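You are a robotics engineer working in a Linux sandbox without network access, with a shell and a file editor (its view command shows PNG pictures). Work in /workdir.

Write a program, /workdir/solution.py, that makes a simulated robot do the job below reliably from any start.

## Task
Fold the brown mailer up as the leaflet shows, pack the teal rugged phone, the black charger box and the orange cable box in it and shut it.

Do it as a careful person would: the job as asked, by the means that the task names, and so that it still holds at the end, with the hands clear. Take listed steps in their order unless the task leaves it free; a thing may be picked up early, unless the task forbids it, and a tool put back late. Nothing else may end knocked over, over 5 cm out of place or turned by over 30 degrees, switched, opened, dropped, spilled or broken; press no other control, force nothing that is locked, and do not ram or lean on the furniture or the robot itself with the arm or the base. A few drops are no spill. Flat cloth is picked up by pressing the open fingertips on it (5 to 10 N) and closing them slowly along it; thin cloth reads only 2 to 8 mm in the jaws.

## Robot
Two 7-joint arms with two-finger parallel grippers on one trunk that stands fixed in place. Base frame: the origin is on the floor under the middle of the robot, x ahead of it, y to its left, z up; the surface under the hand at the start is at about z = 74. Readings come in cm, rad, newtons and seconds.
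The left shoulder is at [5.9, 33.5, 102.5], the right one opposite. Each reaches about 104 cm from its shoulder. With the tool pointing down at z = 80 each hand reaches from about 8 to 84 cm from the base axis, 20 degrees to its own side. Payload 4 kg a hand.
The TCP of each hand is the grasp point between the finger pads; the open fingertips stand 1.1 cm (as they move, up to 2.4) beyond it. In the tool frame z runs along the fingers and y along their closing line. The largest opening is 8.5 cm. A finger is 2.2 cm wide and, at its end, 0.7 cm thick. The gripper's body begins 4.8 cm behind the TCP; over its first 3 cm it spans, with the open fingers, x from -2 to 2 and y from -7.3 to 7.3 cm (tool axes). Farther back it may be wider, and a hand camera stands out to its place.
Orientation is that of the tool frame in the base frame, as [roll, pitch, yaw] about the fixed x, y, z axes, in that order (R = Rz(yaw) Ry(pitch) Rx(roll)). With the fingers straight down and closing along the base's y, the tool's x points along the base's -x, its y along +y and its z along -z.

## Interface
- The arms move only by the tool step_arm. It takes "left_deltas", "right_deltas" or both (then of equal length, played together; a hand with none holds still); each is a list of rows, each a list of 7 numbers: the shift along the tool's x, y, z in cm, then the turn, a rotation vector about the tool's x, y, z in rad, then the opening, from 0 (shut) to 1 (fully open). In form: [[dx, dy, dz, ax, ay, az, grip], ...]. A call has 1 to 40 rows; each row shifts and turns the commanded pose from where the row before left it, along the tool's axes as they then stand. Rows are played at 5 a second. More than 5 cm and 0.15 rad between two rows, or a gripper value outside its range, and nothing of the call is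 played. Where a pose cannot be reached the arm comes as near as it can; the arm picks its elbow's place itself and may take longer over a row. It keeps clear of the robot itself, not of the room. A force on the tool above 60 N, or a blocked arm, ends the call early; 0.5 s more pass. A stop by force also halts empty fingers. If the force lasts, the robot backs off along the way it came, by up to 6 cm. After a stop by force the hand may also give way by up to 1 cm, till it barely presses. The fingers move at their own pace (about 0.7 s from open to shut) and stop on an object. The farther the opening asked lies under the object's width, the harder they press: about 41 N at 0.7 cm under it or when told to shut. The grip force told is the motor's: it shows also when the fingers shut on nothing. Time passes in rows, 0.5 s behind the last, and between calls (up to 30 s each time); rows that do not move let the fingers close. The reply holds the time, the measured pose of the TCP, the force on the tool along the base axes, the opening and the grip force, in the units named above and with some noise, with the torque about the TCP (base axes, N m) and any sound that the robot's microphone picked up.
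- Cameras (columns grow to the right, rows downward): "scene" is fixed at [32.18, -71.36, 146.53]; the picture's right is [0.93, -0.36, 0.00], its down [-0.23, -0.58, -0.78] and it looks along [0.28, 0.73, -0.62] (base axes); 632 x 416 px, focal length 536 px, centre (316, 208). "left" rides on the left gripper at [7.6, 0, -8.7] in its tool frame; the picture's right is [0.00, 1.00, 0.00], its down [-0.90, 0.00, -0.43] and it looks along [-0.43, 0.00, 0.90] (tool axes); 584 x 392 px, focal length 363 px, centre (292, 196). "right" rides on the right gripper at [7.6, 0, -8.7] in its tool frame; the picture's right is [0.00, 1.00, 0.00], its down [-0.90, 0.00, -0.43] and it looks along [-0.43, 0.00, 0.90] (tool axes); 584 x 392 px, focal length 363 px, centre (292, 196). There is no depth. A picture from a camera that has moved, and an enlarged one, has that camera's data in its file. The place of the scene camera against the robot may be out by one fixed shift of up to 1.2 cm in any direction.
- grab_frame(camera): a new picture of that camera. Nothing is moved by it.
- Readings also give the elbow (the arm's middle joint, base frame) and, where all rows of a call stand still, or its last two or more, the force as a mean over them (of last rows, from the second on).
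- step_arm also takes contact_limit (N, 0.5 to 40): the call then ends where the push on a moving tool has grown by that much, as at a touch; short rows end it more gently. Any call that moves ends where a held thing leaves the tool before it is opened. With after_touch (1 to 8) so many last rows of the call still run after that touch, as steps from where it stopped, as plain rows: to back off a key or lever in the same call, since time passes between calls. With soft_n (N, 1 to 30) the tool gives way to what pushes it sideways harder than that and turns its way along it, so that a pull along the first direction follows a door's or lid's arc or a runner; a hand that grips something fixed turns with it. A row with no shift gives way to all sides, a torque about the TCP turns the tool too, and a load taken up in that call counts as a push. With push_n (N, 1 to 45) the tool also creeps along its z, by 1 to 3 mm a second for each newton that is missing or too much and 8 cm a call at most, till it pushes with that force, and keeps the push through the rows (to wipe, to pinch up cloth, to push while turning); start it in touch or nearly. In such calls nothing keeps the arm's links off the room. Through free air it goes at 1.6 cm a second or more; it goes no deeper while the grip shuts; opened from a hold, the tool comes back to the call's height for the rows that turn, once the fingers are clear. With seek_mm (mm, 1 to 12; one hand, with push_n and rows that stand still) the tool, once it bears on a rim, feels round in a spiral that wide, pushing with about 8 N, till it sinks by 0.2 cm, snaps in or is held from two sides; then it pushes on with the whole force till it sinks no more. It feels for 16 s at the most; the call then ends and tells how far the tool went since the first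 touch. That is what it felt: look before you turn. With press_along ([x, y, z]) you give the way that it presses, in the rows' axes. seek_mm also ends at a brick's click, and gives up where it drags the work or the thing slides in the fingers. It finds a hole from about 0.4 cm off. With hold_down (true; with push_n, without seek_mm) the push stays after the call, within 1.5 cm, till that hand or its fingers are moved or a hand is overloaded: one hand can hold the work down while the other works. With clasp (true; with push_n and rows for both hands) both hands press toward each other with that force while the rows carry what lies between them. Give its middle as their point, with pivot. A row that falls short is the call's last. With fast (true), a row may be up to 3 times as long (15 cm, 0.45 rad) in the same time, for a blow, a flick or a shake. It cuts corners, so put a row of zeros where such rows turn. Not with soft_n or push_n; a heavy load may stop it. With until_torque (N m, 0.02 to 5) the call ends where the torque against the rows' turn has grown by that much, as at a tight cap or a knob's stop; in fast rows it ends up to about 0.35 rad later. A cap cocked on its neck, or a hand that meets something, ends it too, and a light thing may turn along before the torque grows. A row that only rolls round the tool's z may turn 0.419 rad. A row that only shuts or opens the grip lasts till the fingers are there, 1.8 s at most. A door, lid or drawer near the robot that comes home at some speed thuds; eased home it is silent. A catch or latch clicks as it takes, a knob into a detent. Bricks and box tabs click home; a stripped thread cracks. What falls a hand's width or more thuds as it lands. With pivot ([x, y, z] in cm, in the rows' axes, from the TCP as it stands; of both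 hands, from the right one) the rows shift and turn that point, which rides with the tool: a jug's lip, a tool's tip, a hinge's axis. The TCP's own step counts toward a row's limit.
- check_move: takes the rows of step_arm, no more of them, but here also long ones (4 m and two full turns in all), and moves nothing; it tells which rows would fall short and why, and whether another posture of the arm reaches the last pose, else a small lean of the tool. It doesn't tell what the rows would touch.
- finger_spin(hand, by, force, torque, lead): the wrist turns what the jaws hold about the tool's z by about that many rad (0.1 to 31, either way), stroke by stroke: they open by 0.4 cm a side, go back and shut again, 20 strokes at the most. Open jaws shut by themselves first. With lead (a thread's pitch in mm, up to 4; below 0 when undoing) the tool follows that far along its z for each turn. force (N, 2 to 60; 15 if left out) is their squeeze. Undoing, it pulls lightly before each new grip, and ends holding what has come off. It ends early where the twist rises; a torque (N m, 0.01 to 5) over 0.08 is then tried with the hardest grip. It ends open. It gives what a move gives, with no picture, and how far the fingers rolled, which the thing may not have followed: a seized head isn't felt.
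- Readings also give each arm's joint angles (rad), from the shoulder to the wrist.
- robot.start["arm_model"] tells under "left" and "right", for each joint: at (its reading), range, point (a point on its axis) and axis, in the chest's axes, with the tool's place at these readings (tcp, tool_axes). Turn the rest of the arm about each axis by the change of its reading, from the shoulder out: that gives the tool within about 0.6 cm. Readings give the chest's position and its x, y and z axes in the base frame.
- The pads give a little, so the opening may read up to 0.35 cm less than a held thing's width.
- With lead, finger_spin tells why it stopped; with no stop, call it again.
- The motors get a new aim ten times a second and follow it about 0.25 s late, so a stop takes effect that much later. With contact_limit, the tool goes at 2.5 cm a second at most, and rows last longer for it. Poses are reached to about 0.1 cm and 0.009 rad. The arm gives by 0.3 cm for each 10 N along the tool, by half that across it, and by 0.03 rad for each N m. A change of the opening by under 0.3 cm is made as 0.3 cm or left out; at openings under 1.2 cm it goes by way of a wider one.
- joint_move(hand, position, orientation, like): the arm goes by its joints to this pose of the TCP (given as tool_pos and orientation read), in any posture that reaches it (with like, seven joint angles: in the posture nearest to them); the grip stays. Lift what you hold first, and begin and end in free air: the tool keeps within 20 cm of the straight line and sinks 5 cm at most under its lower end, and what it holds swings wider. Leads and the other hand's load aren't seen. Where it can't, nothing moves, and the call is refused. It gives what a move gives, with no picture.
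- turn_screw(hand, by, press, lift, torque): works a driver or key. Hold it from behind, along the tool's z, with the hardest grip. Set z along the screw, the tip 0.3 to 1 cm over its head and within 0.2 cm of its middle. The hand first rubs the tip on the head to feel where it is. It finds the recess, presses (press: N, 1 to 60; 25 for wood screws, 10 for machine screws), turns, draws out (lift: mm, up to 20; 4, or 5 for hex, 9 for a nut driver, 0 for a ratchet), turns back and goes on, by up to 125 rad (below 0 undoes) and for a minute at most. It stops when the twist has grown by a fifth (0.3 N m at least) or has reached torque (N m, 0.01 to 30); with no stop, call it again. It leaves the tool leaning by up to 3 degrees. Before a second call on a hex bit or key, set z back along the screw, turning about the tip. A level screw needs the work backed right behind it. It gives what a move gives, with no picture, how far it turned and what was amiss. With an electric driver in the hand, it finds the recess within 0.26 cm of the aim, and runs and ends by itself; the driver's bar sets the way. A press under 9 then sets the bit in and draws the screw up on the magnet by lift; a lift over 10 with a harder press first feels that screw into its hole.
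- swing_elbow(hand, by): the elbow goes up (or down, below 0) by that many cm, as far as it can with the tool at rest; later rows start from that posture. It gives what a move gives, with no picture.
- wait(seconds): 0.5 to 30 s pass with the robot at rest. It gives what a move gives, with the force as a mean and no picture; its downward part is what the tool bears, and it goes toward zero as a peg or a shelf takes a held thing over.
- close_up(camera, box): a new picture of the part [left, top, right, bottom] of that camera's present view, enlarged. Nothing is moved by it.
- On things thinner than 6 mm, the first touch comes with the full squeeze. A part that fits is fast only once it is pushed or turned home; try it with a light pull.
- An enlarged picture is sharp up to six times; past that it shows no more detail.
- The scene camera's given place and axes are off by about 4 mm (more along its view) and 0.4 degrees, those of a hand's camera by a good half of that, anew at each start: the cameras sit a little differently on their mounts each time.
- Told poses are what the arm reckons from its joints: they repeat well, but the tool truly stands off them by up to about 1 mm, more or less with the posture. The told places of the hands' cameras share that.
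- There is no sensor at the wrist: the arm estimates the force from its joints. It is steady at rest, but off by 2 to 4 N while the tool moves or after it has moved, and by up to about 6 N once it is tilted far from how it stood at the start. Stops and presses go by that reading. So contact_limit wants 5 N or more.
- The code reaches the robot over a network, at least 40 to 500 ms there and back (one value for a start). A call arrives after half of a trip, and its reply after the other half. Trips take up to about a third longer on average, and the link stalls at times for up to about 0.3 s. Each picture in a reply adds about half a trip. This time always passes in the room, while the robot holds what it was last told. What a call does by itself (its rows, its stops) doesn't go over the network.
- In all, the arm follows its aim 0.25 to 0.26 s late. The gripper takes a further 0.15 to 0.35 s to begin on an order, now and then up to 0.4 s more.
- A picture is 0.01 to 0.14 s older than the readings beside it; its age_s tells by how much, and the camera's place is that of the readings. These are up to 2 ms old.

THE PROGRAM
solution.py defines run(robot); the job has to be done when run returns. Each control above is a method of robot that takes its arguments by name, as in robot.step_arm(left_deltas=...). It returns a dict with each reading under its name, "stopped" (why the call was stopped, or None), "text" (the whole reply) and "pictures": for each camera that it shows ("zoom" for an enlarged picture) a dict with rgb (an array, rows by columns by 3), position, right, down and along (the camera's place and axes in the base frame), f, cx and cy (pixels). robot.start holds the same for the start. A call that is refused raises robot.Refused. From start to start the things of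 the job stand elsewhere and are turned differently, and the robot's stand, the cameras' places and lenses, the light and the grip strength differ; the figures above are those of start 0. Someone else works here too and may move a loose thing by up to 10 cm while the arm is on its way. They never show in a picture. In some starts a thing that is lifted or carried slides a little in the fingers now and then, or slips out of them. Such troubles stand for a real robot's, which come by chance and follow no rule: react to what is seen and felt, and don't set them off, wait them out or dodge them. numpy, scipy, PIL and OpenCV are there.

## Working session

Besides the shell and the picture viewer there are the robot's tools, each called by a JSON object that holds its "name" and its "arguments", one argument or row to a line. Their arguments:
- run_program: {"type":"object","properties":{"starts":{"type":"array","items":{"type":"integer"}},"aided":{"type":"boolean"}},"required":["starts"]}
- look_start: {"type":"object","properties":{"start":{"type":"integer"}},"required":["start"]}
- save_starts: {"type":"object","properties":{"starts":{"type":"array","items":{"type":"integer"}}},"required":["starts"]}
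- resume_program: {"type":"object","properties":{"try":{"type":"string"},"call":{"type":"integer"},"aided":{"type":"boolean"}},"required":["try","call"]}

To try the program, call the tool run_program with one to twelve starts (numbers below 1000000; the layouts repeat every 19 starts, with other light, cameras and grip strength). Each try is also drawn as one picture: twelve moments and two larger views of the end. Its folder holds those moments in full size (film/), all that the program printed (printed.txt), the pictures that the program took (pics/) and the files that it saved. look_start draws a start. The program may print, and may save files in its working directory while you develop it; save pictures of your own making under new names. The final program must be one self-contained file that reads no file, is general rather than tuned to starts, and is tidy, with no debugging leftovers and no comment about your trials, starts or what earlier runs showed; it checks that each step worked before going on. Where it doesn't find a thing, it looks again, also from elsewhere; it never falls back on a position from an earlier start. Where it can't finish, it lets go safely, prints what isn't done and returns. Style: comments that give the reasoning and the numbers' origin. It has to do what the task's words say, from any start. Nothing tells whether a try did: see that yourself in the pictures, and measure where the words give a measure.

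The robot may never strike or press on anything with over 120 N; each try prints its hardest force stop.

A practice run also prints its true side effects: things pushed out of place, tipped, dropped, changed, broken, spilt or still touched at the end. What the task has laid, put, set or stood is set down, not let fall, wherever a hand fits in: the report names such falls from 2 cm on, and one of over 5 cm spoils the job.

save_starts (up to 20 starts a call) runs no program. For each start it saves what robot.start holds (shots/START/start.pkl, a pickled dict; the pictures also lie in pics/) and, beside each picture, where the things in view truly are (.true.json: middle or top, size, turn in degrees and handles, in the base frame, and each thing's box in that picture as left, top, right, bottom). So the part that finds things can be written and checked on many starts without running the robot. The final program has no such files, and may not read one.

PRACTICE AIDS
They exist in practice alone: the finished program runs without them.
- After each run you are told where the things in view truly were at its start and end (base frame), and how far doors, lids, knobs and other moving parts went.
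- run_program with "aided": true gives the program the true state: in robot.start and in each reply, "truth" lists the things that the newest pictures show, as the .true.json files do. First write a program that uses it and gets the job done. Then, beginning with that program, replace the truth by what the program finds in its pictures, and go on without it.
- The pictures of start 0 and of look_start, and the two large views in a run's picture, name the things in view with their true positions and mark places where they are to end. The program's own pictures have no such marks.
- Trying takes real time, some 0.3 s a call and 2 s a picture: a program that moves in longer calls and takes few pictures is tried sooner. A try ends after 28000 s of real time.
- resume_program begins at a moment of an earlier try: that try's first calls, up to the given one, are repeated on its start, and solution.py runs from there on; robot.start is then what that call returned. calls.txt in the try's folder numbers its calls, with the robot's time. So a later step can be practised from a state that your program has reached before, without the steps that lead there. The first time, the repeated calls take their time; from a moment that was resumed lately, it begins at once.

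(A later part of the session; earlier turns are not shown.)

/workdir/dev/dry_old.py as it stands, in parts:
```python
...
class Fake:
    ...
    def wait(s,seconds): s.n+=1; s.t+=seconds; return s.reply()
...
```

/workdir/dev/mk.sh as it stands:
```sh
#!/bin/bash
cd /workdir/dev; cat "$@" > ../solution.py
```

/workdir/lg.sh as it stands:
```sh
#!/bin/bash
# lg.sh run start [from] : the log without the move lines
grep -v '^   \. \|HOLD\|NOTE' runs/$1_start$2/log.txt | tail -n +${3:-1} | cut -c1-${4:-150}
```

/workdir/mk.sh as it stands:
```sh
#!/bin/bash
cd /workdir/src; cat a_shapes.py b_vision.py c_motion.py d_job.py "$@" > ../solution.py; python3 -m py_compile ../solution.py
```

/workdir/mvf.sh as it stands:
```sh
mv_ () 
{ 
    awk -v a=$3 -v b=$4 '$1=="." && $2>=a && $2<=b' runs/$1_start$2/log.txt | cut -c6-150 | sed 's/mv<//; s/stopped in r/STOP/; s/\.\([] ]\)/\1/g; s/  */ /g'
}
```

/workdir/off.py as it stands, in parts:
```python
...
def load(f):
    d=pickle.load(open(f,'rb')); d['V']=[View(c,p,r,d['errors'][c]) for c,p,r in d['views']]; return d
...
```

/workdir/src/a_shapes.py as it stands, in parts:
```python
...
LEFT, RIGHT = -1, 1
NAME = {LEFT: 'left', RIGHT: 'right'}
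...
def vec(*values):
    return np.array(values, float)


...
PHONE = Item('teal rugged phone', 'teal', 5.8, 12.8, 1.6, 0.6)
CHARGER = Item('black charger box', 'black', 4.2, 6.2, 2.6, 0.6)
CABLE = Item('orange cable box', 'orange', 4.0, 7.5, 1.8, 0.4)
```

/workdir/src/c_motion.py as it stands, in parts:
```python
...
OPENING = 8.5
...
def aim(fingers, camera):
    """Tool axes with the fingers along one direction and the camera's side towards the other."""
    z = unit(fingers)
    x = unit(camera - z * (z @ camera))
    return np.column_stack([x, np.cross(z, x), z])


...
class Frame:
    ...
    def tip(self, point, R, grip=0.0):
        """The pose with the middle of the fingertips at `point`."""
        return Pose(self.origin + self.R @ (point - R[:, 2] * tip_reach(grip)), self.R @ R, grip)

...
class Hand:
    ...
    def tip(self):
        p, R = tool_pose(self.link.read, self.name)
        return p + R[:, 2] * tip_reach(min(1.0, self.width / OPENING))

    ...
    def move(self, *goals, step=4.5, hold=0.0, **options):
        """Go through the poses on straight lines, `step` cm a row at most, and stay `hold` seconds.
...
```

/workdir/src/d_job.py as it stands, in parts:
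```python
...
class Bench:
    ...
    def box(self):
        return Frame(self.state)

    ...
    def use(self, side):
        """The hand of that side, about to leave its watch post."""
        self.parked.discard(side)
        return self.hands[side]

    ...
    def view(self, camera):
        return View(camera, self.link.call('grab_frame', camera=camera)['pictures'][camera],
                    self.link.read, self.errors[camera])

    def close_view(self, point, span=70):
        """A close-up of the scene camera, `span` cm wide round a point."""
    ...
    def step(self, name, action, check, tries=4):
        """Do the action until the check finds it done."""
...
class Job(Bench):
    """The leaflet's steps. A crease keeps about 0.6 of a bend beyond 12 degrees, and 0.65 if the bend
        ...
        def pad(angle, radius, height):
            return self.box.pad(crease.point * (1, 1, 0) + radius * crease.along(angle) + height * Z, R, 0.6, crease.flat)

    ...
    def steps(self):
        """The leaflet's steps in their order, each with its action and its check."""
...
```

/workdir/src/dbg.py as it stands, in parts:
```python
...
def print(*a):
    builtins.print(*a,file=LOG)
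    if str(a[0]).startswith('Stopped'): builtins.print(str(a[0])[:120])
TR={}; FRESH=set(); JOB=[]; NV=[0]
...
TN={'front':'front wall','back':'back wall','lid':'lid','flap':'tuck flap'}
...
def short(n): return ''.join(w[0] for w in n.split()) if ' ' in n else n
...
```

```bash
cd /workdir; for s in 0 1 5 7 8 10 11 14 15 16 17 18; do echo "== $s"; grep -v '^   \|^#' runs/040_start$s/log.txt | cut -c1-110 | uniq -c; done
```

```text
== 0
      1 packing the teal rugged phone: the teal rugged phone is not in the fingers
      1 packing the teal rugged phone: the teal rugged phone would not go into its place
      1 Stopped: the teal rugged phone was not found. Not done: packing the teal rugged phone, packing the black charg
== 1
      2 folding up the front wall: the edge kept sliding off the finger
== 5
      1 Stopped: shutting the lid did not work. Not done: shutting the lid.
== 7
      1 Stopped: shutting the lid did not work. Not done: shutting the lid.
== 8
      1 packing the teal rugged phone: the teal rugged phone is not in the fingers
== 10
== 11
== 14
== 15
      1 shutting the lid: the left hand fell short
      1 While clearing the hands: the left hand fell short
      1 shutting the lid: the left hand fell short
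      1 While clearing the hands: the left hand fell short
      1 Stopped: shutting the lid did not work. Not done: shutting the lid.
      1 While clearing the hands: the left hand fell short
== 16
== 17
      3 locking the right wall: the edge kept sliding off the finger
      1 Stopped: locking the right wall did not work. Not done: locking the right wall, packing the teal rugged phone,
== 18
      1 Stopped: bending the flap did not work. Not done: bending the flap, shutting the lid.
```

```bash
cd /workdir && for s in 5 7 15 18; do echo "== $s"; ./lg.sh 040 $s 1 130 | awk '/wing|rw=|lw=|flap/{f=1} f' | head -14; done
```

```text
== 5
#287 t626 look (52.2 0.3 -84) err 0.0 0.1 0 rw=90/90 q0.93
#303 t659 look (52.3 0.4 -84) err -0.1 0.1 0 lw=91/90 q0.91
#309 t667 look (52.4 0.4 -85) err -0.0 0.1 -1 lw=94/90 q0.96
#320 t689 look (52.8 0.3 -85) err 0.0 0.1 0 lid=4/2 flap=31/33 q0.93
#343 t737 look (60.4 1.4 -82) err -0.1 0.1 0 lid=58 flap=90 q0.76
#349 t746 look (60.4 1.5 -82) err -0.1 0.2 0 lid=58/54 flap=78/34 q0.82
#371 t794 look (62.0 1.7 -80) err -0.1 0.1 0 flap=90/27 q0.85
#377 t803 look (62.0 1.8 -80) err -0.1 0.2 0 flap=81/27 q0.83
#399 t852 look (63.6 2.0 -78) err -0.1 0.1 -0 flap=90/26 q0.86
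#405 t860 look (63.6 2.1 -78) err -0.1 0.2 -0 flap=81/26 q0.95
#427 t911 look (67.9 2.9 -76) err -0.1 0.2 -0 flap=89/34 q0.77
Stopped: shutting the lid did not work. Not done: shutting the lid.
== 7
#289 t560 look (48.6 -4.8 -89) err -0.1 -0.1 -0 rw=91/89 q0.94
#305 t590 look (49.4 -4.6 -89) err -0.1 -0.1 -0 lid=3/0 lw=88/88 q0.86
#311 t596 look (49.5 -4.7 -89) err -0.0 -0.2 0 rw=95/89 q0.90
#322 t617 look (49.4 -4.5 -88) err 0.0 -0.4 1 flap=32/34 q0.98
#344 t660 look (52.0 -3.9 -89) err -0.4 -0.1 0 lid=57 flap=90 q0.70
#350 t667 look (52.0 -4.0 -90) err -0.4 -0.2 -1 front=89/91 lid=57/54 q0.77
#372 t714 look (59.7 -3.5 -90) err -0.2 -0.1 -0 flap=40 q0.84
#378 t722 look (59.7 -3.6 -90) err -0.2 -0.2 0 flap=30/34 lw=84/88 q0.90
#400 t768 look (67.1 -3.1 -92) err -0.1 -0.1 -0 flap=60/34 rt=90/83 ri=90/96 q0.75
#406 t775 look (67.1 -3.2 -92) err -0.1 -0.2 0 flap=52/34 q0.80
#428 t819 look (68.4 -2.7 -93) err -0.1 -0.0 -0 flap=90/26 lw=80/88 q0.76
Stopped: shutting the lid did not work. Not done: shutting the lid.
== 15
#105 t217 look (51.7 -2.4 -87) err -0.1 0.1 0 rw=0/4 q0.93
#123 t249 look (51.7 -2.4 -87) err -0.2 0.1 0 lfe=90/89 lbe=90/87 q0.91
#129 t262 look (51.8 -2.4 -87) err -0.1 0.1 0 front=88/87 back=88/87 q0.95
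   heard 146 click, click
#152 t316 look (51.9 -2.4 -87) err -0.0 0.0 0 lo=90/90 lt=90/81 li=90/98 lbe=90/90 q0.96
#162 t330 look (51.7 -2.6 -87) err -0.1 0.1 -0 q0.94
   heard 179 click, click
#185 t386 look (51.8 -2.6 -87) err -0.0 0.2 0 front=89/89 back=89/89 ro=90/90 rt=90/81 ri=90/98 rfe=90/90 q0.91
#198 t413 look (51.7 -2.3 -87) err -0.0 0.2 -0 q0.86
#203 t420 look (52.1 -2.2 -88) err -0.1 0.2 0 q0.89
#211 t429 look (52.1 -2.3 -87) err -0.1 0.1 1 q0.85
#220 t448 look (52.1 -2.3 -87) err -0.1 0.1 1 rbe=90/90 q0.90
#225 t456 look (52.2 -2.4 -87) err -0.0 0.0 1 q0.96
#233 t474 look (52.1 -2.3 -88) err -0.1 0.1 0 q0.86
== 18
#306 t684 look (47.9 4.2 -86) err -0.2 0.0 1 back=89/91 rw=89/89 q0.86
#322 t720 look (48.4 4.4 -86) err -0.2 0.0 1 lid=5/2 lw=87/89 q0.84
#328 t729 look (48.5 4.5 -87) err -0.1 0.1 0 lw=91/89 q0.84
#339 t754 look (48.3 4.2 -87) err -0.1 0.1 0 flap=0/35 q0.86
#350 t777 look (50.5 4.2 -88) err -0.0 0.1 -1 flap=0/26 q0.88
#361 t802 look (52.5 4.1 -88) err -0.1 0.1 0 lw=87/89 q0.85
#372 t826 look (54.6 3.9 -88) err -0.1 0.1 0 flap=22/26 q0.85
Stopped: bending the flap did not work. Not done: bending the flap, shutting the lid.
```

```bash
cd /workdir && . ./mvf.sh; echo 5; mv_ 040 5 304 340 | cut -c1-125; echo 8; grep -n 'lead\|shut_lid' runs/040_start8/log.txt | head -1; mv_ 040 8 345 362 | cut -c1-125
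```

```text
5
304 t662 pin_wall L[-18.9 -1.1 13.5] F[ 1 1 -2] w0.00 
305 t663 pin_wall L[-10.4 -0.9 6.9] F[ 1 1 -1] w0.00 
306 t665 lower L[-10.4 -0.9 6.2] F[-0 0 -1] w0.00 STOP
307 t667 press<hold_down L[-10.5 -0.8 6 ] F[-1 -1 30] w0.00 
310 t670 take_lid L[-10.5 -1 5.9] F[-2 -1 35] w0.00 R[ 4.9 5.8 26.1] F[ 2 -0 1] w5.92 
311 t672 take_lid L[-10.5 -1 5.9] F[-2 -1 37] w0.00 R[ 1.5 5.9 19.9] F[ 1 0 -1] w5.92 
312 t674 grip L[-10.5 -1 5.9] F[-2 -2 37] w0.00 R[ 1.3 5.9 19.4] F[2 1 1] w0.29 
313 t678 bend_flap L[-10.5 -1 5.9] F[-2 -1 36] w0.00 R[ 1.5 6.5 18.6] F[-1 -8 3] w0.33 
314 t680 bend_flap L[-10.8 -1.8 3 ] F[ 2 1 -2] w0.00 R[ 1.5 5 19.4] F[ 0 -1 0] w0.29 
315 t682 grip L[-10.8 -1.8 3 ] F[ 2 1 -2] w0.00 R[ 1.5 4.9 19.5] F[ 1 -1 0] w3.41 
316 t684 leave_lid L[-10.8 -1.8 3 ] F[ 2 -0 -1] w0.00 R[17.9 -1.8 26 ] F[ 1 -2 0] w3.41 
317 t688 jump<park L[-10.8 -1.8 3 ] F[ 2 0 -2] w0.00 R[28.8 -2.7 23.9] F[ 2 -1 -1] w3.41 
318 t689 grip L[-10.8 -1.8 3 ] F[ 2 0 -2] w0.00 R[29.4 -2.8 25 ] F[ 2 -1 -0] w8.51 
321 t693 shut_lid L[-10.9 -2.3 3 ] F[ 1 -0 -2] w0.00 R[-0.5 9.7 26 ] F[1 2 1] w7.24 
322 t696 shut_lid L[-10.9 -2.3 3 ] F[ 1 -0 -2] w0.00 R[-1.5 -3.7 11.9] F[0 1 4] w7.24 
323 t700 shut_lid L[-10.9 -2.3 3 ] F[ 1 -0 -2] w0.00 R[-1.5 -1.6 7.4] F[ 3 -2 2] w7.24 
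324 t701 shut_lid L[-10.9 -2.3 3 ] F[ 1 -0 -2] w0.00 R[-1.4 -2.1 7.3] F[ 1 -1 5] w8.51 
325 t704 shut_lid L[-10.9 -2.3 3 ] F[ 1 -0 -2] w0.00 R[-1.5 -5.1 6.5] F[2 6 6] w8.56 
326 t705 shut_lid L[-10.9 -2.3 3 ] F[ 1 -0 -2] w0.00 R[-1.4 -5.4 7.2] F[-1 0 -0] w8.51 
327 t707 shut_lid L[-10.9 -2.3 3 ] F[ 1 -0 -2] w0.00 R[-1.4 -5.3 11.2] F[-1 2 -1] w8.51 
328 t708 shut_lid L[-10.9 -2.3 3 ] F[ 1 -1 -2] w0.00 R[ 0.1 -4 12.1] F[-0 0 1] w0.11 
329 t709 lower L[-10.9 -2.3 3 ] F[ 1 -1 -2] w0.00 R[ 0.1 -4 12.1] F[-1 0 1] w0.00 STOP
330 t713 lower L[-10.9 -2.3 3 ] F[ 1 -1 -2] w0.00 R[-0 -4 5] F[0 1 3] w0.00 
331 t720 press<shut_lid L[-10.9 -2.3 3 ] F[ 1 -1 -2] w0.00 R[ 0.1 -4 0.2] F[ 2 -3 15] w0.00 
332 t722 shut_lid L[-10.9 -2.3 3 ] F[ 1 -1 -2] w0.00 R[ 0 -4.1 1.8] F[ 1 -2 -2] w0.00 
333 t724 lift_off<shut_lid L[-10.9 -2.3 3 ] F[ 1 -1 -2] w0.00 R[-0 -4 3.8] F[ 1 1 -0] w0.00 
334 t725 shut_lid L[-10.9 -2.3 3 ] F[ 1 -1 -2] w0.00 R[16 -4 11.8] F[ 0 -0 2] w0.00 
335 t728 jump<park L[-10.9 -2.3 3 ] F[ 1 -0 -2] w0.00 R[28.7 -2.6 23.9] F[-0 2 1] w0.00 
336 t730 grip L[-10.9 -2.3 3 ] F[ 1 -0 -2] w0.00 R[29.4 -2.6 25 ] F[-1 1 2] w8.51 
337 t731 lift_off<unpin L[-13.8 -2.3 8.2] F[-1 1 -2] w0.00 
338 t733 unpin L[-30.7 -4.5 19 ] F[ 2 0 -2] w0.00 
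339 t735 jump<park L[-28.7 2.6 23.9] F[ 1 1 -2] w0.00 
340 t737 grip L[-29.3 2.6 25 ] F[ 1 1 -2] w8.51 
8
300:   . 346 t656 mv<shut_lid L[-10.5  -1.1   6.1] F[-2. -2. 36.] w0.00 R[-0.4 10.5 26. ] F[-1. -1. -1.] w7.25 
346 t656 shut_lid L[-10.5 -1.1 6.1] F[-2 -2 36] w0.00 R[-0.4 10.5 26 ] F[-1 -1 -1] w7.25 
347 t659 shut_lid L[-10.5 -1.1 6.1] F[-2 -2 35] w0.00 R[-1.4 -3.7 11.9] F[0 0 4] w7.29 
348 t662 shut_lid L[-10.5 -1.1 6.1] F[-2 -1 36] w0.00 R[-1.5 -1.4 7.4] F[ 0 -1 5] w7.43 
349 t664 shut_lid L[-10.5 -1.1 6 ] F[-2 -1 36] w0.00 R[-1.4 -2 7.2] F[-1 2 3] w8.53 
350 t666 shut_lid L[-10.5 -1.1 6 ] F[-2 -1 36] w0.00 R[-1.4 -5 6.3] F[-0 5 2] w8.53 
351 t668 shut_lid L[-10.5 -1.1 6 ] F[-2 -1 36] w0.00 R[-1.4 -5.2 7.1] F[ 1 -0 -2] w8.53 
352 t670 shut_lid L[-10.5 -1.1 6 ] F[-2 -1 36] w0.00 R[-1.5 -5.2 11.1] F[-1 2 -0] w8.53 
353 t671 shut_lid L[-10.5 -1.1 6 ] F[-2 -1 36] w0.00 R[ 0 -4 12] F[-1 0 -1] w0.00 
354 t674 lower L[-10.5 -1.1 6 ] F[-2 -1 36] w0.00 R[ 0.1 -4 6.3] F[ 1 -0 2] w0.00 STOP
355 t682 press<shut_lid L[-10.5 -1.1 6 ] F[-2 -1 35] w0.00 R[ 0.1 -4 6.3] F[ 4 -3 15] w0.00 
356 t683 shut_lid L[-10.5 -1.1 6 ] F[-2 -1 36] w0.00 R[-0 -4 7.5] F[-0 -1 -2] w0.00 
357 t685 lift_off<shut_lid L[-10.5 -1.1 6 ] F[-2 -1 36] w0.00 R[ 0 -3.9 9.5] F[ 0 2 -0] w0.00 
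358 t686 shut_lid L[-10.5 -1.1 6 ] F[-2 -1 35] w0.00 R[16 -4 17.5] F[-2 1 -0] w0.00 
359 t688 jump<park L[-10.5 -1.1 6 ] F[-2 -1 35] w0.00 R[28.9 0.1 23.8] F[-1 -0 0] w0.00 
360 t690 grip L[-10.5 -1.1 6 ] F[-2 -1 35] w0.00 R[29.5 0 25.1] F[-1 0 1] w8.53 
361 t692 lift_off<unpin L[-13.4 -1.7 9.6] F[ 1 -0 -3] w0.00 
362 t693 unpin L[-30.2 -3.8 20.4] F[ 2 1 -1] w0.00 
```

```bash
cd /workdir && . ./mvf.sh; cat off.py | head -40; grep -n 'flap=0/35' -B0 runs/040_start18/log.txt; ls runs/040_start18/*.pkl | tail -5; for s in 7 15; do echo $s; grep 'hold_down\|bend_flap' runs/040_start$s/log.txt | tail -n +8 | head -4 | cut -c6-130; done
```

```text
"""offline helpers for look pickles"""
import pickle,glob,sys,numpy as np,cv2
np.set_printoptions(precision=2,suppress=True,linewidth=220)
for f in('a_shapes','b_vision','c_motion','d_job'): exec(open(f'/workdir/src/{f}.py').read())
def load(f):
    d=pickle.load(open(f,'rb')); d['V']=[View(c,p,r,d['errors'][c]) for c,p,r in d['views']]; return d
def overlay(d,things,out='/tmp/m.png',views=None,scale=1,cols=3):
    ims=[]
    for v,(c,p,r) in zip(d['V'],d['views']):
        im=np.ascontiguousarray(p['rgb']).copy(); im=(im*(0.6+0.4*v.open[...,None])).astype(np.uint8); im=cv2.resize(im,None,fx=scale,fy=scale,interpolation=cv2.INTER_CUBIC)
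        for (shape,st),col in zip(things,[(0,255,0),(255,0,255),(255,255,0),(0,255,255)]*5):
            for s in shape.solids(st):
                px=(v.project(s[len(s)//2:] if shape is MAILER else s)[0]+.5)*scale-.5
                cv2.polylines(im,[np.int32(np.clip(px,-3000,3000)*16) if shape is MAILER else cv2.convexHull(np.int32(np.clip(px,-3000,3000)*16))],True,col,1,cv2.LINE_AA,4)
        c=np.zeros((int(416*scale),int(632*scale),3),np.uint8); h,w=min(im.shape[0],c.shape[0]),min(im.shape[1],c.shape[1]); c[:h,:w]=im[:h,:w]; ims.append(c)
    if views is not None: ims=[ims[i] for i in views]
    cols=min(cols,len(ims))
    while len(ims)%cols: ims.append(ims[0]*0)
    im=np.vstack([np.hstack(ims[i:i+cols]) for i in range(0,len(ims),cols)])
    if out: cv2.imwrite(out,im[...,::-1])
    return im
292:#339 t754 look (48.3 4.2 -87) err -0.1 0.1 0 flap=0/35 q0.86
runs/040_start18/look28.pkl
runs/040_start18/look29.pkl
runs/040_start18/look30.pkl
runs/040_start18/look31.pkl
runs/040_start18/look32.pkl
7
348 t667 press<hold_down R[10.5 -1.   6. ] F[ 3. -1. 29.] w0.00 
376 t722 press<hold_down R[10.5 -0.9  6. ] F[ 1. -3. 26.] w0.00 
404 t775 press<hold_down R[10.4 -1.   6.1] F[ 3. -1. 22.] w0.00 
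15
330 t662 press<hold_down L[-10.4  -1.    6. ] F[-1. -5. 27.] w0.00 
358 t714 press<hold_down R[10.6 -1.   6.1] F[ 4. -2. 26.] w0.00 
374 t739 press<hold_down R[10.4 -0.9  6.3] F[ 2. -3. 26.] w0.00 
```

```bash
cd /workdir && . ./mvf.sh; n=$(grep -n 'not in the fingers' runs/040_start0/log.txt | cut -d: -f1); sed -n "$((n-8)),\$p" runs/040_start0/log.txt | grep -v 'park\|grip' | cut -c4-125 | sed 's/mv<//; s/  */ /g'| head -50;  n=$(grep -n 'not in the fingers' runs/040_start8/log.txt | cut -d: -f1); sed -n "$((n-4)),$((n+14))p" runs/040_start8/log.txt | cut -c4-125| sed 's/mv<//; s/  */ /g'
```

```text
. 186 t391 lift_off<unpin L[-5.8 -1.4 4.2] F[-0. -0. -1.] w0.00 
. 187 t393 unpin L[-21.4 -3.5 15.6] F[ 0. 0. -1.] w0.00 
. 190 t401 pick L[-23.9 26.7 14.5] F[-0. 0. 1.] w8.52 
. 192 t402 pick L[-24. 26.7 5.4] F[ 0. -0. 0.] w8.52 
. 193 t404 pick L[-23.9 26.8 1.6] F[-1. 0. -1.] w8.52 
king the teal rugged phone: the teal rugged phone is not in the fingers
. 196 t410 clear_hands L[-23.4 26.4 7.6] F[ 0. -0. -1.] w5.96 
. 197 t415 clear_hands L[-31.6 26.2 21.8] F[-0. -0. -1.] w5.96 
2 t421 look (50.5 2.0 -91) err 0.0 -0.0 0 rbe=90/90 q0.93
5 t421 look (50.5 2.0 -91) err 0.0 -0.0 0 q0.94
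. 207 t424 scan L[-32.5 7.1 29.5] F[ 1. -0. -0.] w0.00 
. 209 t428 scan R[36.3 8. 29.5] F[ 1. -1. 0.] w0.00 
teal r [ 81. 31. 134.5] [-0.1 -0.1 0.5]
. 215 t441 pick L[-29.5 30. 14.4] F[ 0. -0. -0.] w8.52 
. 217 t442 pick L[-29.4 29.9 5.5] F[ 0. -2. -1.] w8.52 
. 218 t445 pick L[-29.4 30. 1.3] F[ 0. -0. 0.] w8.52 
. 220 t448 pick L[-27.4 27.8 8.9] F[ 0. -0. -3.] w5.80 
. 221 t451 pack L[-23. -5. 9.1] F[ 1. 0. -2.] w5.80 
3 t451 look (50.5 2.0 -91) err 0.0 0.0 -0 q0.93
. 224 t454 pack L[ 0. -3.9 9.1] F[-1. 0. -1.] w5.80 
. 225 t456 pack L[-0. -0.4 3.4] F[-0. -1. -2.] w5.80 
. 226 t458 lower L[ 0. -0.3 2.3] F[ 0. -1. -0.] w5.80 stopped in r
8 t458 look (50.9 2.0 -91) err -0.0 0.1 -0 lid=-2/-3 q0.95
. 229 t460 pack L[-0.1 -0.7 9.4] F[-1. -0. -2.] w5.80 
1 t460 look (50.9 2.0 -91) err 0.0 0.1 0 q0.91
. 232 t461 pack L[-0.1 -4. 9.1] F[-0. -0. -1.] w5.80 
. 233 t463 pack L[ 0.1 -0.3 3.4] F[-1. -2. -2.] w5.80 
. 234 t465 lower L[ 0.1 -0.3 2.2] F[-0. -1. -0.] w5.80 stopped in r
6 t465 look (51.2 2.0 -91) err 0.0 0.1 -1 q0.94
. 237 t466 pack L[-0. -0.6 9.5] F[ 1. -0. -2.] w5.80 
9 t466 look (51.3 2.0 -91) err 0.0 0.1 -1 q0.89
. 240 t468 pack L[-0.1 -4.1 9.1] F[-0. 1. -2.] w5.80 
. 241 t469 pack L[-0. -0.3 3.4] F[ 0. -1. -1.] w5.80 
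. 242 t471 lower L[ 0.1 -0.3 2.2] F[-1. -0. 1.] w5.80 stopped in r
4 t471 look (51.6 2.0 -90) err 0.1 0.1 -0 q0.94
. 245 t473 pack L[ 0. -0.5 9.6] F[-1. -0. -1.] w5.80 
king the teal rugged phone: the teal rugged phone would not go into its place
. 246 t477 lower L[ 0.1 -0.5 2.3] F[ 1. -0. 0.] w5.80 stopped in r
. 248 t480 clear_hands L[ 1.4 -0.5 9.4] F[-1. -1. -0.] w6.84 
. 249 t482 clear_hands L[-6.7 -0.6 22.1] F[-1. -1. 0.] w6.84 
4 t487 look (51.7 1.9 -90) err -0.0 0.1 0 q0.96
7 t487 look (51.7 1.9 -90) err -0.0 0.1 0 q0.95
. 259 t490 scan L[-32.5 6.3 29.6] F[ 0. -1. -0.] w0.00 
. 261 t493 scan R[36.2 6.3 29.7] F[ 1. -1. -0.] w0.00 
teal r None None
. 263 t495 scan L[-16.4 6.3 29.6] F[ 0. 0. -1.] w0.00 
. 265 t497 scan R[20.2 6.3 29.5] F[ 2. -1. -0.] w0.00 
teal r None None
. 267 t500 scan L[-44.5 -1.6 29.7] F[ 0. -1. -1.] w0.00 
. 269 t503 scan R[48.2 -1.7 29.6] F[ 0. -1. 1.] w0.00 
. 206 t418 pick L[-28.6 18.8 14.5] F[-1. 0. -1.] w8.53 
. 208 t420 pick L[-28.6 18.9 5.4] F[1. 1. 0.] w8.53 
. 209 t422 pick L[-28.6 18.9 1.5] F[-0. -0. 1.] w8.53 
. 210 t424 grip L[-28.3 19.2 1.5] F[ 0. 1. 12.] w4.96 
king the teal rugged phone: the teal rugged phone is not in the fingers
. 211 t426 grip L[-28.4 19.2 1.7] F[ 1. 1. -1.] w6.05 
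. 212 t427 clear_hands L[-28.5 18.8 7.7] F[ 1. 1. -3.] w6.05 
. 213 t430 clear_hands L[-36.3 18.9 22. ] F[ 1. 1. -2.] w6.05 
. 214 t433 jump<park L[-29.1 0.4 24.2] F[ 1. 1. -2.] w6.05 
. 215 t435 grip L[-29.4 0.3 25. ] F[ 1. 1. -2.] w8.53 
8 t435 look (48.4 2.4 -89) err -0.0 -0.1 -0 q0.94
1 t435 look (48.4 2.4 -89) err -0.0 -0.1 -0 q0.94
. 223 t438 scan L[-31.9 8.5 29.8] F[ 1. -0. -2.] w0.00 
. 225 t440 scan R[36.8 7.8 29.6] F[-1. -1. 0.] w0.00 
teal r [ 64. 26.7 101.8] [-0.1 -0.2 -0.2]
. 227 t444 jump<park L[-28.8 0.4 23.9] F[-0. 1. -0.] w0.00 
. 228 t445 grip L[-29.5 0.4 25. ] F[-1. 2. -0.] w8.53 
. 229 t448 jump<park R[28.9 -0.3 23.8] F[1. 3. 0.] w0.00 
. 230 t449 grip R[29.5 -0.3 24.9] F[1. 3. 1.] w8.53 
```

```bash
cd /workdir && . ./mvf.sh; ./lg.sh 040 17 1 150 | tail -n +9 | head -14;  n=$(grep -n 'heard' runs/040_start17/log.txt | head -1 | cut -d: -f1); sed -n "$((n+6)),\$p" runs/040_start17/log.txt | grep -v 'park\|grip\|^#' | cut -c6-125 | sed 's/mv<//; s/  */ /g; s/\.\([] ]\)/\1/g; s/w0.00//g'| head -32
```

```text
#77 t175 look (48.1 -3.9 -89) err -0.0 0.1 0 q0.93
#95 t207 look (48.2 -3.8 -88) err -0.0 0.1 0 front=72/71 back=67/67 rfe=90/92 rbe=90/87 q0.90
#105 t221 look (48.0 -3.6 -88) err -0.1 0.1 0 rw=0/9 q0.87
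#123 t256 look (48.0 -3.6 -88) err -0.1 -0.0 0 back=70/69 lfe=90/89 lbe=90/88 q0.87
#129 t268 look (48.1 -3.6 -88) err 0.0 0.1 0 front=88/88 back=87/86 q0.89
   heard 146 click, click
#152 t322 look (48.2 -3.7 -88) err -0.0 -0.1 0 lo=90/90 lt=90/81 li=90/98 q0.90
#162 t336 look (48.2 -3.8 -88) err 0.1 0.1 -0 q0.90
#189 t396 look (48.3 -4.0 -88) err 0.1 0.1 -0 back=89/88 ro=50 rt=50/28 ri=50/78 q0.79
locking the right wall: the edge kept sliding off the finger
#219 t456 look (48.0 -3.6 -87) err 0.0 -0.0 1 ro=50/51 q0.82
#225 t463 look (48.1 -3.5 -88) err 0.1 0.1 0 q0.83
locking the right wall: the edge kept sliding off the finger
#256 t524 look (47.9 -3.3 -87) err -0.0 -0.1 1 q0.80
153 t324 lift_off<unpin R[ 5.4 -1.4 4.5] F[ 0 1 -1]  
154 t326 unpin R[21 -3.4 15.9] F[-1 -0 -1]  
157 t332 pin L[-7.1 -1.1 10.5] F[-0 -1 -1]  
158 t334 pin L[-3.5 -1.1 1.2] F[ 0 -0 0]  
159 t335 lower L[-3.5 -1.1 0.7] F[-0 -1 2]  stopped in r
160 t336 press<hold_down L[-3.5 -1.1 0.6] F[-1 -5 29]  
163 t346 lift_edge L[-3.6 -1.1 0.6] F[-0 -4 33]  R[21.4 -0.1 10 ] F[0 1 0] w5.08 
164 t347 lift_edge L[-3.6 -1.1 0.6] F[-0 -4 33]  R[20.9 0 9.3] F[ 0 -0 0] w5.08 
165 t348 lift_edge L[-3.6 -1.1 0.6] F[-1 -4 33]  R[21 -0 0.9] F[ 0 1 -0] w5.08 
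166 t349 lower L[-3.6 -1.1 0.6] F[-1 -5 33]  R[20.9 -0 0.3] F[ 1 -0 1] w5.08 stopped in r
167 t351 lift_edge L[-3.6 -1.1 0.6] F[-1 -4 33]  R[20.2 0.1 0.3] F[15 -2 4] w5.44 
168 t354 lift_edge L[-3.6 -1.1 0.6] F[-1 -4 32]  R[18.6 0.1 4.5] F[11 1 4] w5.40 
169 t358 fold_side_wall L[-3.7 -1 0.6] F[-2 -4 33]  R[19.6 -0.1 13.2] F[-1 -0 -1] w5.11 
170 t362 fold_side_wall L[-3.7 -1 0.6] F[-1 -4 33]  R[ 9.5 -0.3 0.6] F[-2 1 0] w6.28 
171 t363 fold_side_wall L[-3.6 -1 0.6] F[-1 -4 33]  R[ 9.2 -0.3 0.5] F[-5 1 -3] w4.39 
172 t364 fold_side_wall L[-3.6 -1 0.6] F[ 0 -4 32]  R[ 9 -0.4 0.4] F[-8 2 -5] w3.20 
173 t367 fold_side_wall L[-3.5 -1 0.6] F[-0 -4 33]  R[ 9.1 -0.4 0.4] F[-2 2 0] w2.16 stopped in r
TE 173 ['stopped in row 3 (right hand): the held thing left the tool; the commanded pose is now the measured one']
174 t368 fold_side_wall L[-3.5 -1 0.6] F[-0 -4 33]  R[ 9.3 -0.4 0.5] F[-6 0 -4] w2.20 
175 t370 fold_side_wall L[-3.5 -1 0.6] F[-0 -4 33]  R[ 9.5 -0.4 0.5] F[-4 0 -0] w1.51 
176 t372 fold_side_wall L[-3.5 -1 0.6] F[-0 -4 33]  R[ 9.8 -0.4 0.5] F[ 1 -2 -0] w0.92 
177 t374 fold_side_wall L[-3.5 -1 0.6] F[-0 -4 33]  R[ 9.6 -0.3 0.7] F[-0 -0 -0] w2.56 
178 t375 fold_side_wall L[-3.5 -1 0.6] F[ 0 -4 33]  R[ 9.6 -0.3 12 ] F[ 1 2 -1] w2.52 
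179 t376 fold_side_wall L[-3.5 -1 0.6] F[ 0 -4 33]  R[ 9.5 -0.5 7.5] F[1 0 1]  
180 t378 lower L[-3.5 -1 0.6] F[ 0 -4 33]  R[ 9.5 -0.5 6.7] F[-1 0 1]  stopped in r
181 t379 press<fold_side_wall L[-3.5 -1 0.6] F[ 0 -4 33]  R[ 9.5 -0.5 6.6] F[ 0 -0 11]  
182 t380 press<fold_side_wall L[-3.5 -1 0.6] F[ 0 -3 33]  R[ 9.5 -0.5 6.6] F[ 1 -4 20]  
183 t381 press<fold_side_wall L[-3.5 -1 0.6] F[ 0 -3 32]  R[ 9.5 -0.5 6.5] F[ 3 -5 31]  
184 t383 lift_off<fold_side_wall L[-3.5 -1 0.6] F[ 0 -4 33]  R[ 9.5 -0.6 9.1] F[ 2 0 -1]  
185 t384 fold_side_wall L[-3.5 -0.9 0.6] F[-0 -4 34]  R[22 -5.1 16 ] F[ 0 -0 -2]  
190 t405 lift_edge L[-3.7 -1 0.6] F[ 0 -3 33]  R[21.4 -0.1 10 ] F[ 1 1 -1] w5.11 
191 t407 lift_edge L[-3.7 -1 0.6] F[ 1 -3 32]  R[21 -0 9.3] F[ 1 -0 0] w5.11 
```

```bash
cd /workdir && . ./mvf.sh; ./lg.sh 040 1 1 110 | sed -n 4,14p; grep 'lift_edge' runs/040_start1/log.txt | head -40 | cut -c6-125 | sed 's/mv<//; s/  */ /g; s/\.\([] ]\)/\1/g; s/w0.00//g; s/lift_edge<fold_front_wall//'| head -26
```

```text
#13 t35 survey (49.4 -5.8 -114) err -0.0 0.0 0 [35.5  0. ]
#29 t64 look (51.4 -1.5 -98) err -0.1 0.0 -0 q0.98
#45 t91 look (51.6 -0.1 -92) err -0.1 0.0 -0 q0.98
#51 t99 look (51.6 -0.1 -92) err -0.1 0.0 -0 q0.98
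folding up the front wall: the edge kept sliding off the finger
#81 t152 look (51.9 -0.0 -91) err -0.1 0.1 0 q0.98
#87 t160 look (51.9 0.0 -91) err -0.1 0.1 0 q0.98
folding up the front wall: the edge kept sliding off the finger
#117 t216 look (52.2 0.2 -89) err -0.1 0.1 1 q0.98
#123 t224 look (52.2 0.2 -89) err -0.1 0.1 1 q0.97
#146 t276 look (52.6 0.1 -88) err -0.0 0.0 -0 front=86/86 lfe=-13/-12 rfe=-13/-28 q0.95
52 t107 lift_edge L[-1.9 3 0.6] F[-3 -3 33]  R[ 3 -10.4 9.4] F[0 2 0] w5.12 
53 t109 lift_edge L[-1.9 3 0.6] F[-3 -3 32]  R[ 3 -10.1 0.9] F[-1 0 1] w5.12 
55 t112 lift_edge L[-1.9 3 0.6] F[-3 -2 32]  R[ 2.9 -9.4 0.3] F[ 2 -12 5] w5.32 
56 t114 lift_edge L[-1.9 3.2 0.6] F[-1 -1 32]  R[ 3 -7.2 4.2] F[-2 0 -1] w5.12 
57 t115 lift_edge L[-1.9 3.2 0.6] F[-1 -0 32]  R[ 3 -10.3 3.8] F[ 0 0 -1] w5.12 
58 t116 lift_edge L[-1.9 3.2 0.6] F[-1 -0 32]  R[ 2.9 -10.3 0.9] F[ 1 1 -1] w5.12 
60 t119 lift_edge L[-1.9 3.2 0.6] F[-1 -0 32]  R[ 2.9 -9.1 0.3] F[ -0 -12 4] w5.29 
61 t122 lift_edge L[-1.9 3.2 0.6] F[-0 0 31]  R[ 2.9 -7.1 4.2] F[-1 -1 -1] w5.12 
62 t122 lift_edge L[-1.9 3.2 0.6] F[-1 0 31]  R[ 3 -10.3 3.8] F[-2 0 -0] w5.12 
63 t123 lift_edge L[-1.9 3.2 0.6] F[-0 0 33]  R[ 2.9 -10.3 0.9] F[0 1 0] w5.12 
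65 t126 lift_edge L[-1.9 3.2 0.6] F[-1 1 32]  R[ 3 -9 0.3] F[ 2 -10 4] w5.24 
66 t128 lift_edge L[-1.9 3.2 0.6] F[-1 0 33]  R[ 3.1 -7.2 4.2] F[ 0 0 -1] w5.12 
67 t129 lift_edge L[-1.9 3.2 0.6] F[-0 1 32]  R[ 3.1 -10.3 3.8] F[-0 1 -1] w5.12 
88 t168 lift_edge L[-2 3 0.6] F[-1 -3 33]  R[ 3 -10.3 9.3] F[-0 -1 1] w5.12 
89 t169 lift_edge L[-2 3 0.6] F[-1 -3 33]  R[ 3 -10.3 0.9] F[ 1 -0 -0] w5.12 
91 t172 lift_edge L[-2 3 0.6] F[-1 -2 33]  R[ 3 -9.4 0.3] F[ 3 -15 6] w5.32 
92 t175 lift_edge L[-2 3.2 0.6] F[-1 -1 32]  R[ 3 -7.2 4.2] F[-1 -1 -2] w5.12 
93 t175 lift_edge L[-2 3.2 0.6] F[-1 -1 32]  R[ 3 -10.3 3.8] F[-1 2 0] w5.12 
94 t176 lift_edge L[-2 3.2 0.6] F[-1 -1 32]  R[ 2.9 -10.3 0.9] F[-0 -2 1] w5.12 
96 t179 lift_edge L[-2 3.2 0.6] F[-1 -1 32]  R[ 3 -9.1 0.3] F[ -0 -12 3] w5.29 
97 t182 lift_edge L[-2 3.3 0.6] F[-1 -1 32]  R[ 3.1 -7.2 4.2] F[-1 -0 -2] w5.12 
98 t183 lift_edge L[-2 3.3 0.6] F[-1 -1 32]  R[ 3.1 -10.3 3.8] F[-1 0 -1] w5.12 
99 t183 lift_edge L[-2 3.3 0.6] F[-1 -1 32]  R[ 3 -10.2 0.9] F[-1 -2 0] w5.12 
101 t186 lift_edge L[-2 3.3 0.6] F[-1 -0 31]  R[ 3 -9 0.3] F[ 0 -12 4] w5.29 
102 t189 lift_edge L[-2 3.3 0.6] F[-0 -0 31]  R[ 3 -7.1 4.2] F[-2 -1 -1] w5.12 
103 t189 lift_edge L[-2 3.3 0.6] F[-0 -0 31]  R[ 3.1 -10.2 3.8] F[-2 1 -1] w5.12 
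```

```bash
cd /workdir && python3 - <<'E'
import re,glob
for f in sorted(glob.glob('runs/040_start*/log.txt')):
    L=open(f).read().split('\n'); out=[]; cur=None
    for l in L:
        if 'lift_edge<fold_side' in l and cur is None: cur=[]
        if cur is not None and l.startswith('   . '):
            m=re.findall(r'([LR])\[([^\]]*)\] F\[([^\]]*)\] w([\d.]+)',l)
            w=[x for x in m if abs(float(x[1].split()[0]))>5]
            if w and 'fold_side' in l:
                p=list(map(float,w[0][1].split())); F=list(map(float,w[0][2].split())); s=1 if p[0]>0 else -1
                if p[2]<1 and abs(p[0])<11 or 'press' in l: cur.append(f"{p[0]*s:.1f}/{p[2]:.1f}:{F[0]*s:.0f},{F[2]:.0f}w{float(w[0][3]):.1f}")
            if 'lift_off<fold_side' in l: print(f[14:16].strip('/'),w[0][0],' '.join(cur[:3]+cur[-5:])); cur=None
E
```

```text
(no output)
```

```bash
cd /workdir && python3 - <<'E'
import re,glob
for f in sorted(glob.glob('runs/040_start*/log.txt')):
    cur=[]
    for l in open(f):
        if l.startswith('   . ') and 'fold_side' in l:
            m=re.findall(r'([LR])\[([^\]]*)\] F\[([^\]]*)\] w([\d.]+)',l)
            w=[x for x in m if abs(float(x[1].split()[0]))>5]
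            if not w: continue
            p=list(map(float,w[0][1].split())); F=list(map(float,w[0][2].split())); s=1 if p[0]>0 else -1
            if p[2]<1 and abs(p[0])<11: cur.append(f"{p[0]*s:.1f}:{F[0]*s:.0f},{F[2]:.0f}w{float(w[0][3]):.1f}")
            if 'press' in l: cur.append(f'P{p[2]}')
            if p[2]>15: print(f[14:16].strip('/'),w[0][0],' '.join(cur)); cur=[]
E
```

```text
0 L 9.5:-1,1w6.2 9.3:-4,0w4.3 8.9:-9,-1w3.1 9.0:-8,1w2.2 9.4:-2,3w1.4 9.6:1,4w0.9 9.5:-0,0w2.5
0 R 9.4:-1,0w6.2 9.3:-2,-2w4.3 8.9:-8,-0w3.1 9.0:-5,1w2.2 9.4:-0,2w1.4 9.6:2,4w0.9 9.4:2,1w2.5
1 L 9.4:-2,2w6.2 9.2:-4,0w4.3 9.0:-8,1w3.1 9.0:-9,0w2.2 9.2:-6,3w1.6 9.5:-1,4w0.9 9.5:-0,1w2.5
1 R 9.4:-2,2w6.2 9.4:-4,1w4.3 8.9:-9,-1w3.1 9.1:-8,2w2.2 9.5:-1,3w1.4 9.7:0,4w0.9 9.5:-2,2w2.5
10 L 9.5:-1,-0w6.2 9.3:-5,-2w4.3 9.0:-6,0w3.1 9.0:-7,-1w2.3 9.2:-6,2w1.6 9.6:-1,2w0.9 9.5:0,-1w2.5
10 R 9.4:-3,1w6.2 9.3:-4,0w4.3 9.1:-8,0w3.1 9.0:-9,1w2.2 9.2:-7,2w1.7 9.6:1,5w0.9 9.5:-1,1w2.5
11 L 9.4:0,1w6.2 9.3:-2,0w4.3 8.9:-8,-0w3.2 9.0:-7,1w2.2 9.3:-2,2w1.6 9.6:2,5w1.0 9.5:-0,-0w2.5
11 R 9.5:-2,1w6.2 9.3:-4,1w4.3 9.0:-9,0w3.1 9.0:-9,1w2.3 9.5:-3,2w0.9 9.5:-3,-1w0.9 9.5:-1,-0w2.5
14 L 9.5:-1,3w6.2 9.2:-3,0w4.3 8.8:-8,-1w3.2 9.0:-7,-0w2.2 9.2:-4,2w1.6 9.6:2,5w0.9 9.5:1,-0w2.5
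14 R 9.5:-2,1w6.2 9.4:-4,-1w4.3 9.1:-9,-1w3.1 9.0:-2,-1w2.2 9.1:-8,-1w2.2 9.3:-4,1w1.6 9.7:2,6w0.9 9.6:0,0w2.5
15 L 9.5:-2,2w6.2 9.2:-5,0w4.3 9.0:-9,2w3.1 9.0:-9,2w2.2 9.2:-7,5w1.6 9.5:0,7w0.9 9.5:-1,2w2.5
15 R 9.5:-1,-2w6.2 9.3:-3,-2w4.3 8.9:-7,-2w3.2 9.1:-5,1w2.2 9.5:-1,2w1.3 9.7:2,1w0.9 9.6:3,-2w2.5
16 L 9.4:-0,1w6.2 9.3:-3,-1w4.3 8.9:-8,-4w3.1 9.1:-6,1w2.2 9.3:-4,3w1.6 9.7:2,3w0.9 9.5:-0,0w2.6
16 R 9.3:-2,2w6.2 9.2:-4,-2w4.3 8.9:-9,-1w3.1 8.9:-9,-1w2.3 9.1:-5,2w1.7 9.5:-0,4w0.9 9.4:-1,1w2.5
17 L 9.5:-2,2w6.2 9.3:-4,0w4.3 9.0:-7,0w3.2 9.0:-7,1w2.2 9.2:-4,4w1.5 9.5:-1,5w0.9 9.5:-1,2w2.5
17 R 9.5:-2,0w6.3 9.2:-5,-3w4.4 9.0:-8,-5w3.2 9.1:-2,0w2.2 9.3:-6,-4w2.2 9.5:-4,-0w1.5 9.8:1,-0w0.9 9.6:-0,-0w2.6 P6.6 P6.6 P6.5
18 L 9.4:-3,2w6.2 9.3:-4,1w4.3 8.9:-10,0w3.1 9.0:-9,1w2.2 9.3:-6,2w1.6 9.6:-2,3w0.9 9.5:-1,1w2.6
18 R 9.3:-2,2w6.2 9.2:-3,1w4.3 8.8:-9,1w3.1 8.9:-8,4w2.2 9.2:-4,5w1.6 9.5:-0,6w0.9 9.4:-1,0w2.5
5 L 9.4:-2,1w6.2 9.2:-5,-1w4.3 9.0:-8,-1w3.1 8.9:-9,-0w2.3 9.1:-6,1w1.7 9.5:-1,2w0.9 9.4:-1,-1w2.5
5 R 9.4:0,1w6.2 9.4:-3,-1w4.3 9.0:-8,-0w3.2 9.1:-8,0w2.3 9.3:-4,3w1.7 9.7:2,4w0.9 9.5:1,1w2.5
7 L 9.5:-1,1w6.2 9.3:-2,-1w4.3 8.9:-9,-2w3.1 9.0:-7,-1w2.2 9.4:-3,0w1.5 9.4:-3,-1w1.5 9.6:1,-0w0.9 9.5:-0,-1w2.6
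7 R 9.5:-2,2w6.2 9.2:-5,-2w4.4 9.0:-9,-1w3.1 8.9:-7,0w2.3 9.6:-1,-0w1.5 9.5:0,0w1.5 9.5:2,4w0.9 9.5:-0,-0w2.6
8 L 9.5:-2,1w6.3 9.4:-3,-2w4.3 9.0:-9,-4w3.2 9.1:-7,-2w2.3 9.3:-5,0w1.8 9.7:0,3w0.9 9.5:0,-2w2.5
8 R 9.5:1,4w6.2 9.2:-5,-0w4.4 9.0:-8,0w3.1 8.9:-8,0w2.3 9.1:-6,0w1.7 9.5:-1,3w0.9 9.4:0,1w2.5
```

```bash
cd /workdir && python3 - <<'E'
import pickle,glob,re
for s in (17,0,1,5,7,8,10,11,14,15,16,18):
    o=''
    for f in sorted(glob.glob(f'runs/040_start{s}/look*.pkl')):
        d=pickle.load(open(f,'rb')); st=d['state']; T=d['truth']
        if st.get('left outer')==90 and not st.get('right outer'):
            last=(d['n'],T)
        if st.get('left front ear')==90 and not st.get('left outer'): first=(d['n'],T)
    for (n,T),side in((first,'left'),(last,'right')):
        o+=' | '+' '.join(f"{k.split()[-2][0]+k.split()[-1][0]}={T['brown mailer '+k]['now']:.0f}({n-T['brown mailer '+k]['n']})" for k in('front wall','back wall',side+' front ear',side+' back ear'))
    print(s,o)
E
ls runs/040_start17/film | head -14 | tr '\n' ' '; grep -n 'HOLD' runs/040_start17/log.txt | cut -c1-160
```

```text
17  | fw=88(0) bw=86(0) fe=89(0) be=88(0) | fw=88(0) bw=88(0) fe=92(0) be=86(0)
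0  | fw=87(0) bw=87(0) fe=88(0) be=87(0) | fw=88(0) bw=88(0) fe=90(0) be=86(0)
1  | fw=87(0) bw=87(0) fe=90(0) be=88(0) | fw=88(0) bw=88(0) fe=93(0) be=86(0)
5  | fw=87(0) bw=87(0) fe=89(0) be=88(0) | fw=88(0) bw=88(0) fe=92(0) be=88(0)
7  | fw=88(0) bw=87(0) fe=89(0) be=88(0) | fw=88(0) bw=88(0) fe=89(0) be=88(0)
8  | fw=87(0) bw=86(0) fe=90(0) be=89(0) | fw=88(0) bw=88(0) fe=88(0) be=88(0)
10  | fw=88(0) bw=87(0) fe=91(0) be=88(0) | fw=88(0) bw=88(0) fe=92(0) be=87(0)
11  | fw=87(0) bw=86(0) fe=89(0) be=90(0) | fw=88(0) bw=88(0) fe=88(0) be=89(0)
14  | fw=87(0) bw=88(0) fe=91(0) be=88(0) | fw=88(0) bw=88(0) fe=90(0) be=90(0)
15  | fw=87(0) bw=87(0) fe=89(0) be=87(0) | fw=88(0) bw=88(0) fe=92(0) be=85(0)
16  | fw=87(0) bw=88(0) fe=92(0) be=89(0) | fw=88(0) bw=88(0) fe=90(0) be=90(0)
18  | fw=87(0) bw=88(0) fe=91(0) be=88(0) | fw=88(0) bw=88(0) fe=91(0) be=88(0)
00_0s.png 01_30s.png 02_62s.png 03_89s.png 04_118s.png 05_156s.png 06_205s.png 07_259s.png 08_326s.png 09_405s.png 10_500s.png 11_595s.png 25:   HOLD front=148 lfe=-34 rfe=-34
44:   HOLD front=86 back=147 lo=4 lfe=-15 lbe=-29 rbe=-25
72:   HOLD front=86 back=67 lfe=-15 lbe=4 rfe=-15 rbe=154 rw=9
76:   HOLD front=71 back=67 lfe=-15 lbe=4 rfe=166 rbe=87
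96:   HOLD front=71 back=69 lfe=-15 lbe=157 rfe=92 rbe=87
100:   HOLD front=69 back=69 lfe=160 lbe=88 rfe=92 rbe=87
```

```bash
cd /workdir && cat > res.py <<'E'
"""res.py RUN START CALL [holder] -> src/xr.py: resume(robot) gives a Job in the state of the last look at or before CALL"""
import sys,pickle,glob,re,numpy as np
run,start,call=sys.argv[1],sys.argv[2],int(sys.argv[3]); holder=int(sys.argv[4]) if len(sys.argv)>4 else None
D=[pickle.load(open(f,'rb')) for f in sorted(glob.glob(f'/workdir/runs/{run}_start{start}/look*.pkl'))]
d=[d for d in D if d['n']<=call][-1]; s=[d for d in D if d['tag']=='survey'][0]['truth']
items={k:dict(x=s[n]['centre'][0],y=s[n]['centre'][1],yaw=s[n]['yaw']) for k,n in(('PHONE','teal rugged phone'),('CHARGER','black charger box'),('CABLE','orange cable box')) if n in s}
f=lambda o:{k:round(float(v),2) for k,v in o.items()}
open('/workdir/src/xr.py','w').write(f'''
def resume(robot):
    r=robot.wait(seconds=0.5)
    class P:
        def __getattr__(s,k): return getattr(robot,k)
    p=P(); p.start={{**robot.start,**r}}
    job=Job(p); job.link.n={call}+1
    for k,v in { {k:np.round(v,3).tolist() for k,v in d['errors'].items()} }.items(): job.errors[k][:]=v
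    job.state={f(d['state'])}; job.edge={tuple(map(float,d['edge']))}
    job.items={{{', '.join(f'{k}:{f(v)}' for k,v in items.items())}}}
    job.holder={holder}; job.parked={{s for s in NAME if s!=job.holder}}
    if job.holder: job.hands[job.holder].pose=job.hands[job.holder].pose._replace(grip=0.)
    job.scene=job.view('scene'); return job
def angles(job,*names):
    job.close_view(job.box.origin+4*Z,40); return ' '.join(f"{{short(k)}}={{TR['brown mailer '+TN[k]]['now']:.0f}}" for k in names if 'brown mailer '+TN[k] in FRESH)
def go(job,a,b=None):
    try:
        for st in job.steps()[a:b]: job.step(*st); print('DONE',st[0])
    except (GiveUp,Snag) as t: print('Stopped:',t)
def run(robot):
    try: main(resume(robot))
    except Exception: print(traceback.format_exc()[-700:]); builtins.print('FAILED',repr(sys.exc_info()[1]))
''')
print(d['n'],f(d['state']))
E
python3 res.py 040 17 169 -1; sed -n '160,171p' runs/040_start17/calls.txt | cut -c1-100
cat > src/x3.py <<'E'

def main(job):
    side=RIGHT; hand,box,out=job.use(side),job.box,side*X
    hand.pose=hand.pose._replace(grip=0.6)
    R = aim(vec(0, 0.08, -1), -Y)
    def A(tag): print('X',tag,angles(job,'right outer','right top','right inner','right front ear','right back ear'),job.link.heard,(box.R.T@hand.force).round(0))
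    A('start')
    way = [(22, 13), (21.5, 7.5), (19, 7.5), (17, 9), (14, 10.5), (10.8, 11), (9.3, 10.7), (7.7, 9.8), (6.5, 8.4), (6, 6.9), (6.1, 5.5)]
    hand.move(*[box.pad(vec(x * side, -0.3, z), R, 0.73, -out) for x, z in way]); A('rolled')
    for x,z,gap in ((6.1,5.5,4.2),(6.1,4,4.2),(7.2,4,3),(7.2,2.7,3),(8.15,2.7,2),(8.15,1.5,2),(8.7,1.5,1.4),(8.7,.7,1.4)):
        hand.move(box.pad(vec(x*side,-.3,z),R,gap/OPENING,-out),hold=.4,step=1); A(f'{x} {z} {gap}')
    hand.move(box.tip(vec(9.5 * side, -0.3, 0.7), R, 0), hold=0.4); A('shut')
    hand.move(box.tip(vec(9.5 * side, -0.3, 0.7), R, .3), hold=0.4); A('open')
E
./mk.sh dbg.py xr.py x3.py
```

```text
162 {'x': 48.15, 'y': -3.81, 'yaw': -88.25, 'front': 89.4, 'left front ear': 90.0, 'right front ear': 90.0, 'back': 88.88, 'left back ear': 90.0, 'right back ear': 90.0, 'left outer': 90.0, 'left top': 90.0, 'left inner': 90.0}
160 336.4 s step_arm
161 336.5 s grab_frame
162 336.7 s close_up
163 345.5 s step_arm
164 346.7 s step_arm
165 347.7 s step_arm
166 349.4 s step_arm
167 351.3 s step_arm
168 353.6 s step_arm
169 357.5 s step_arm
170 361.5 s step_arm
171 362.7 s step_arm
```

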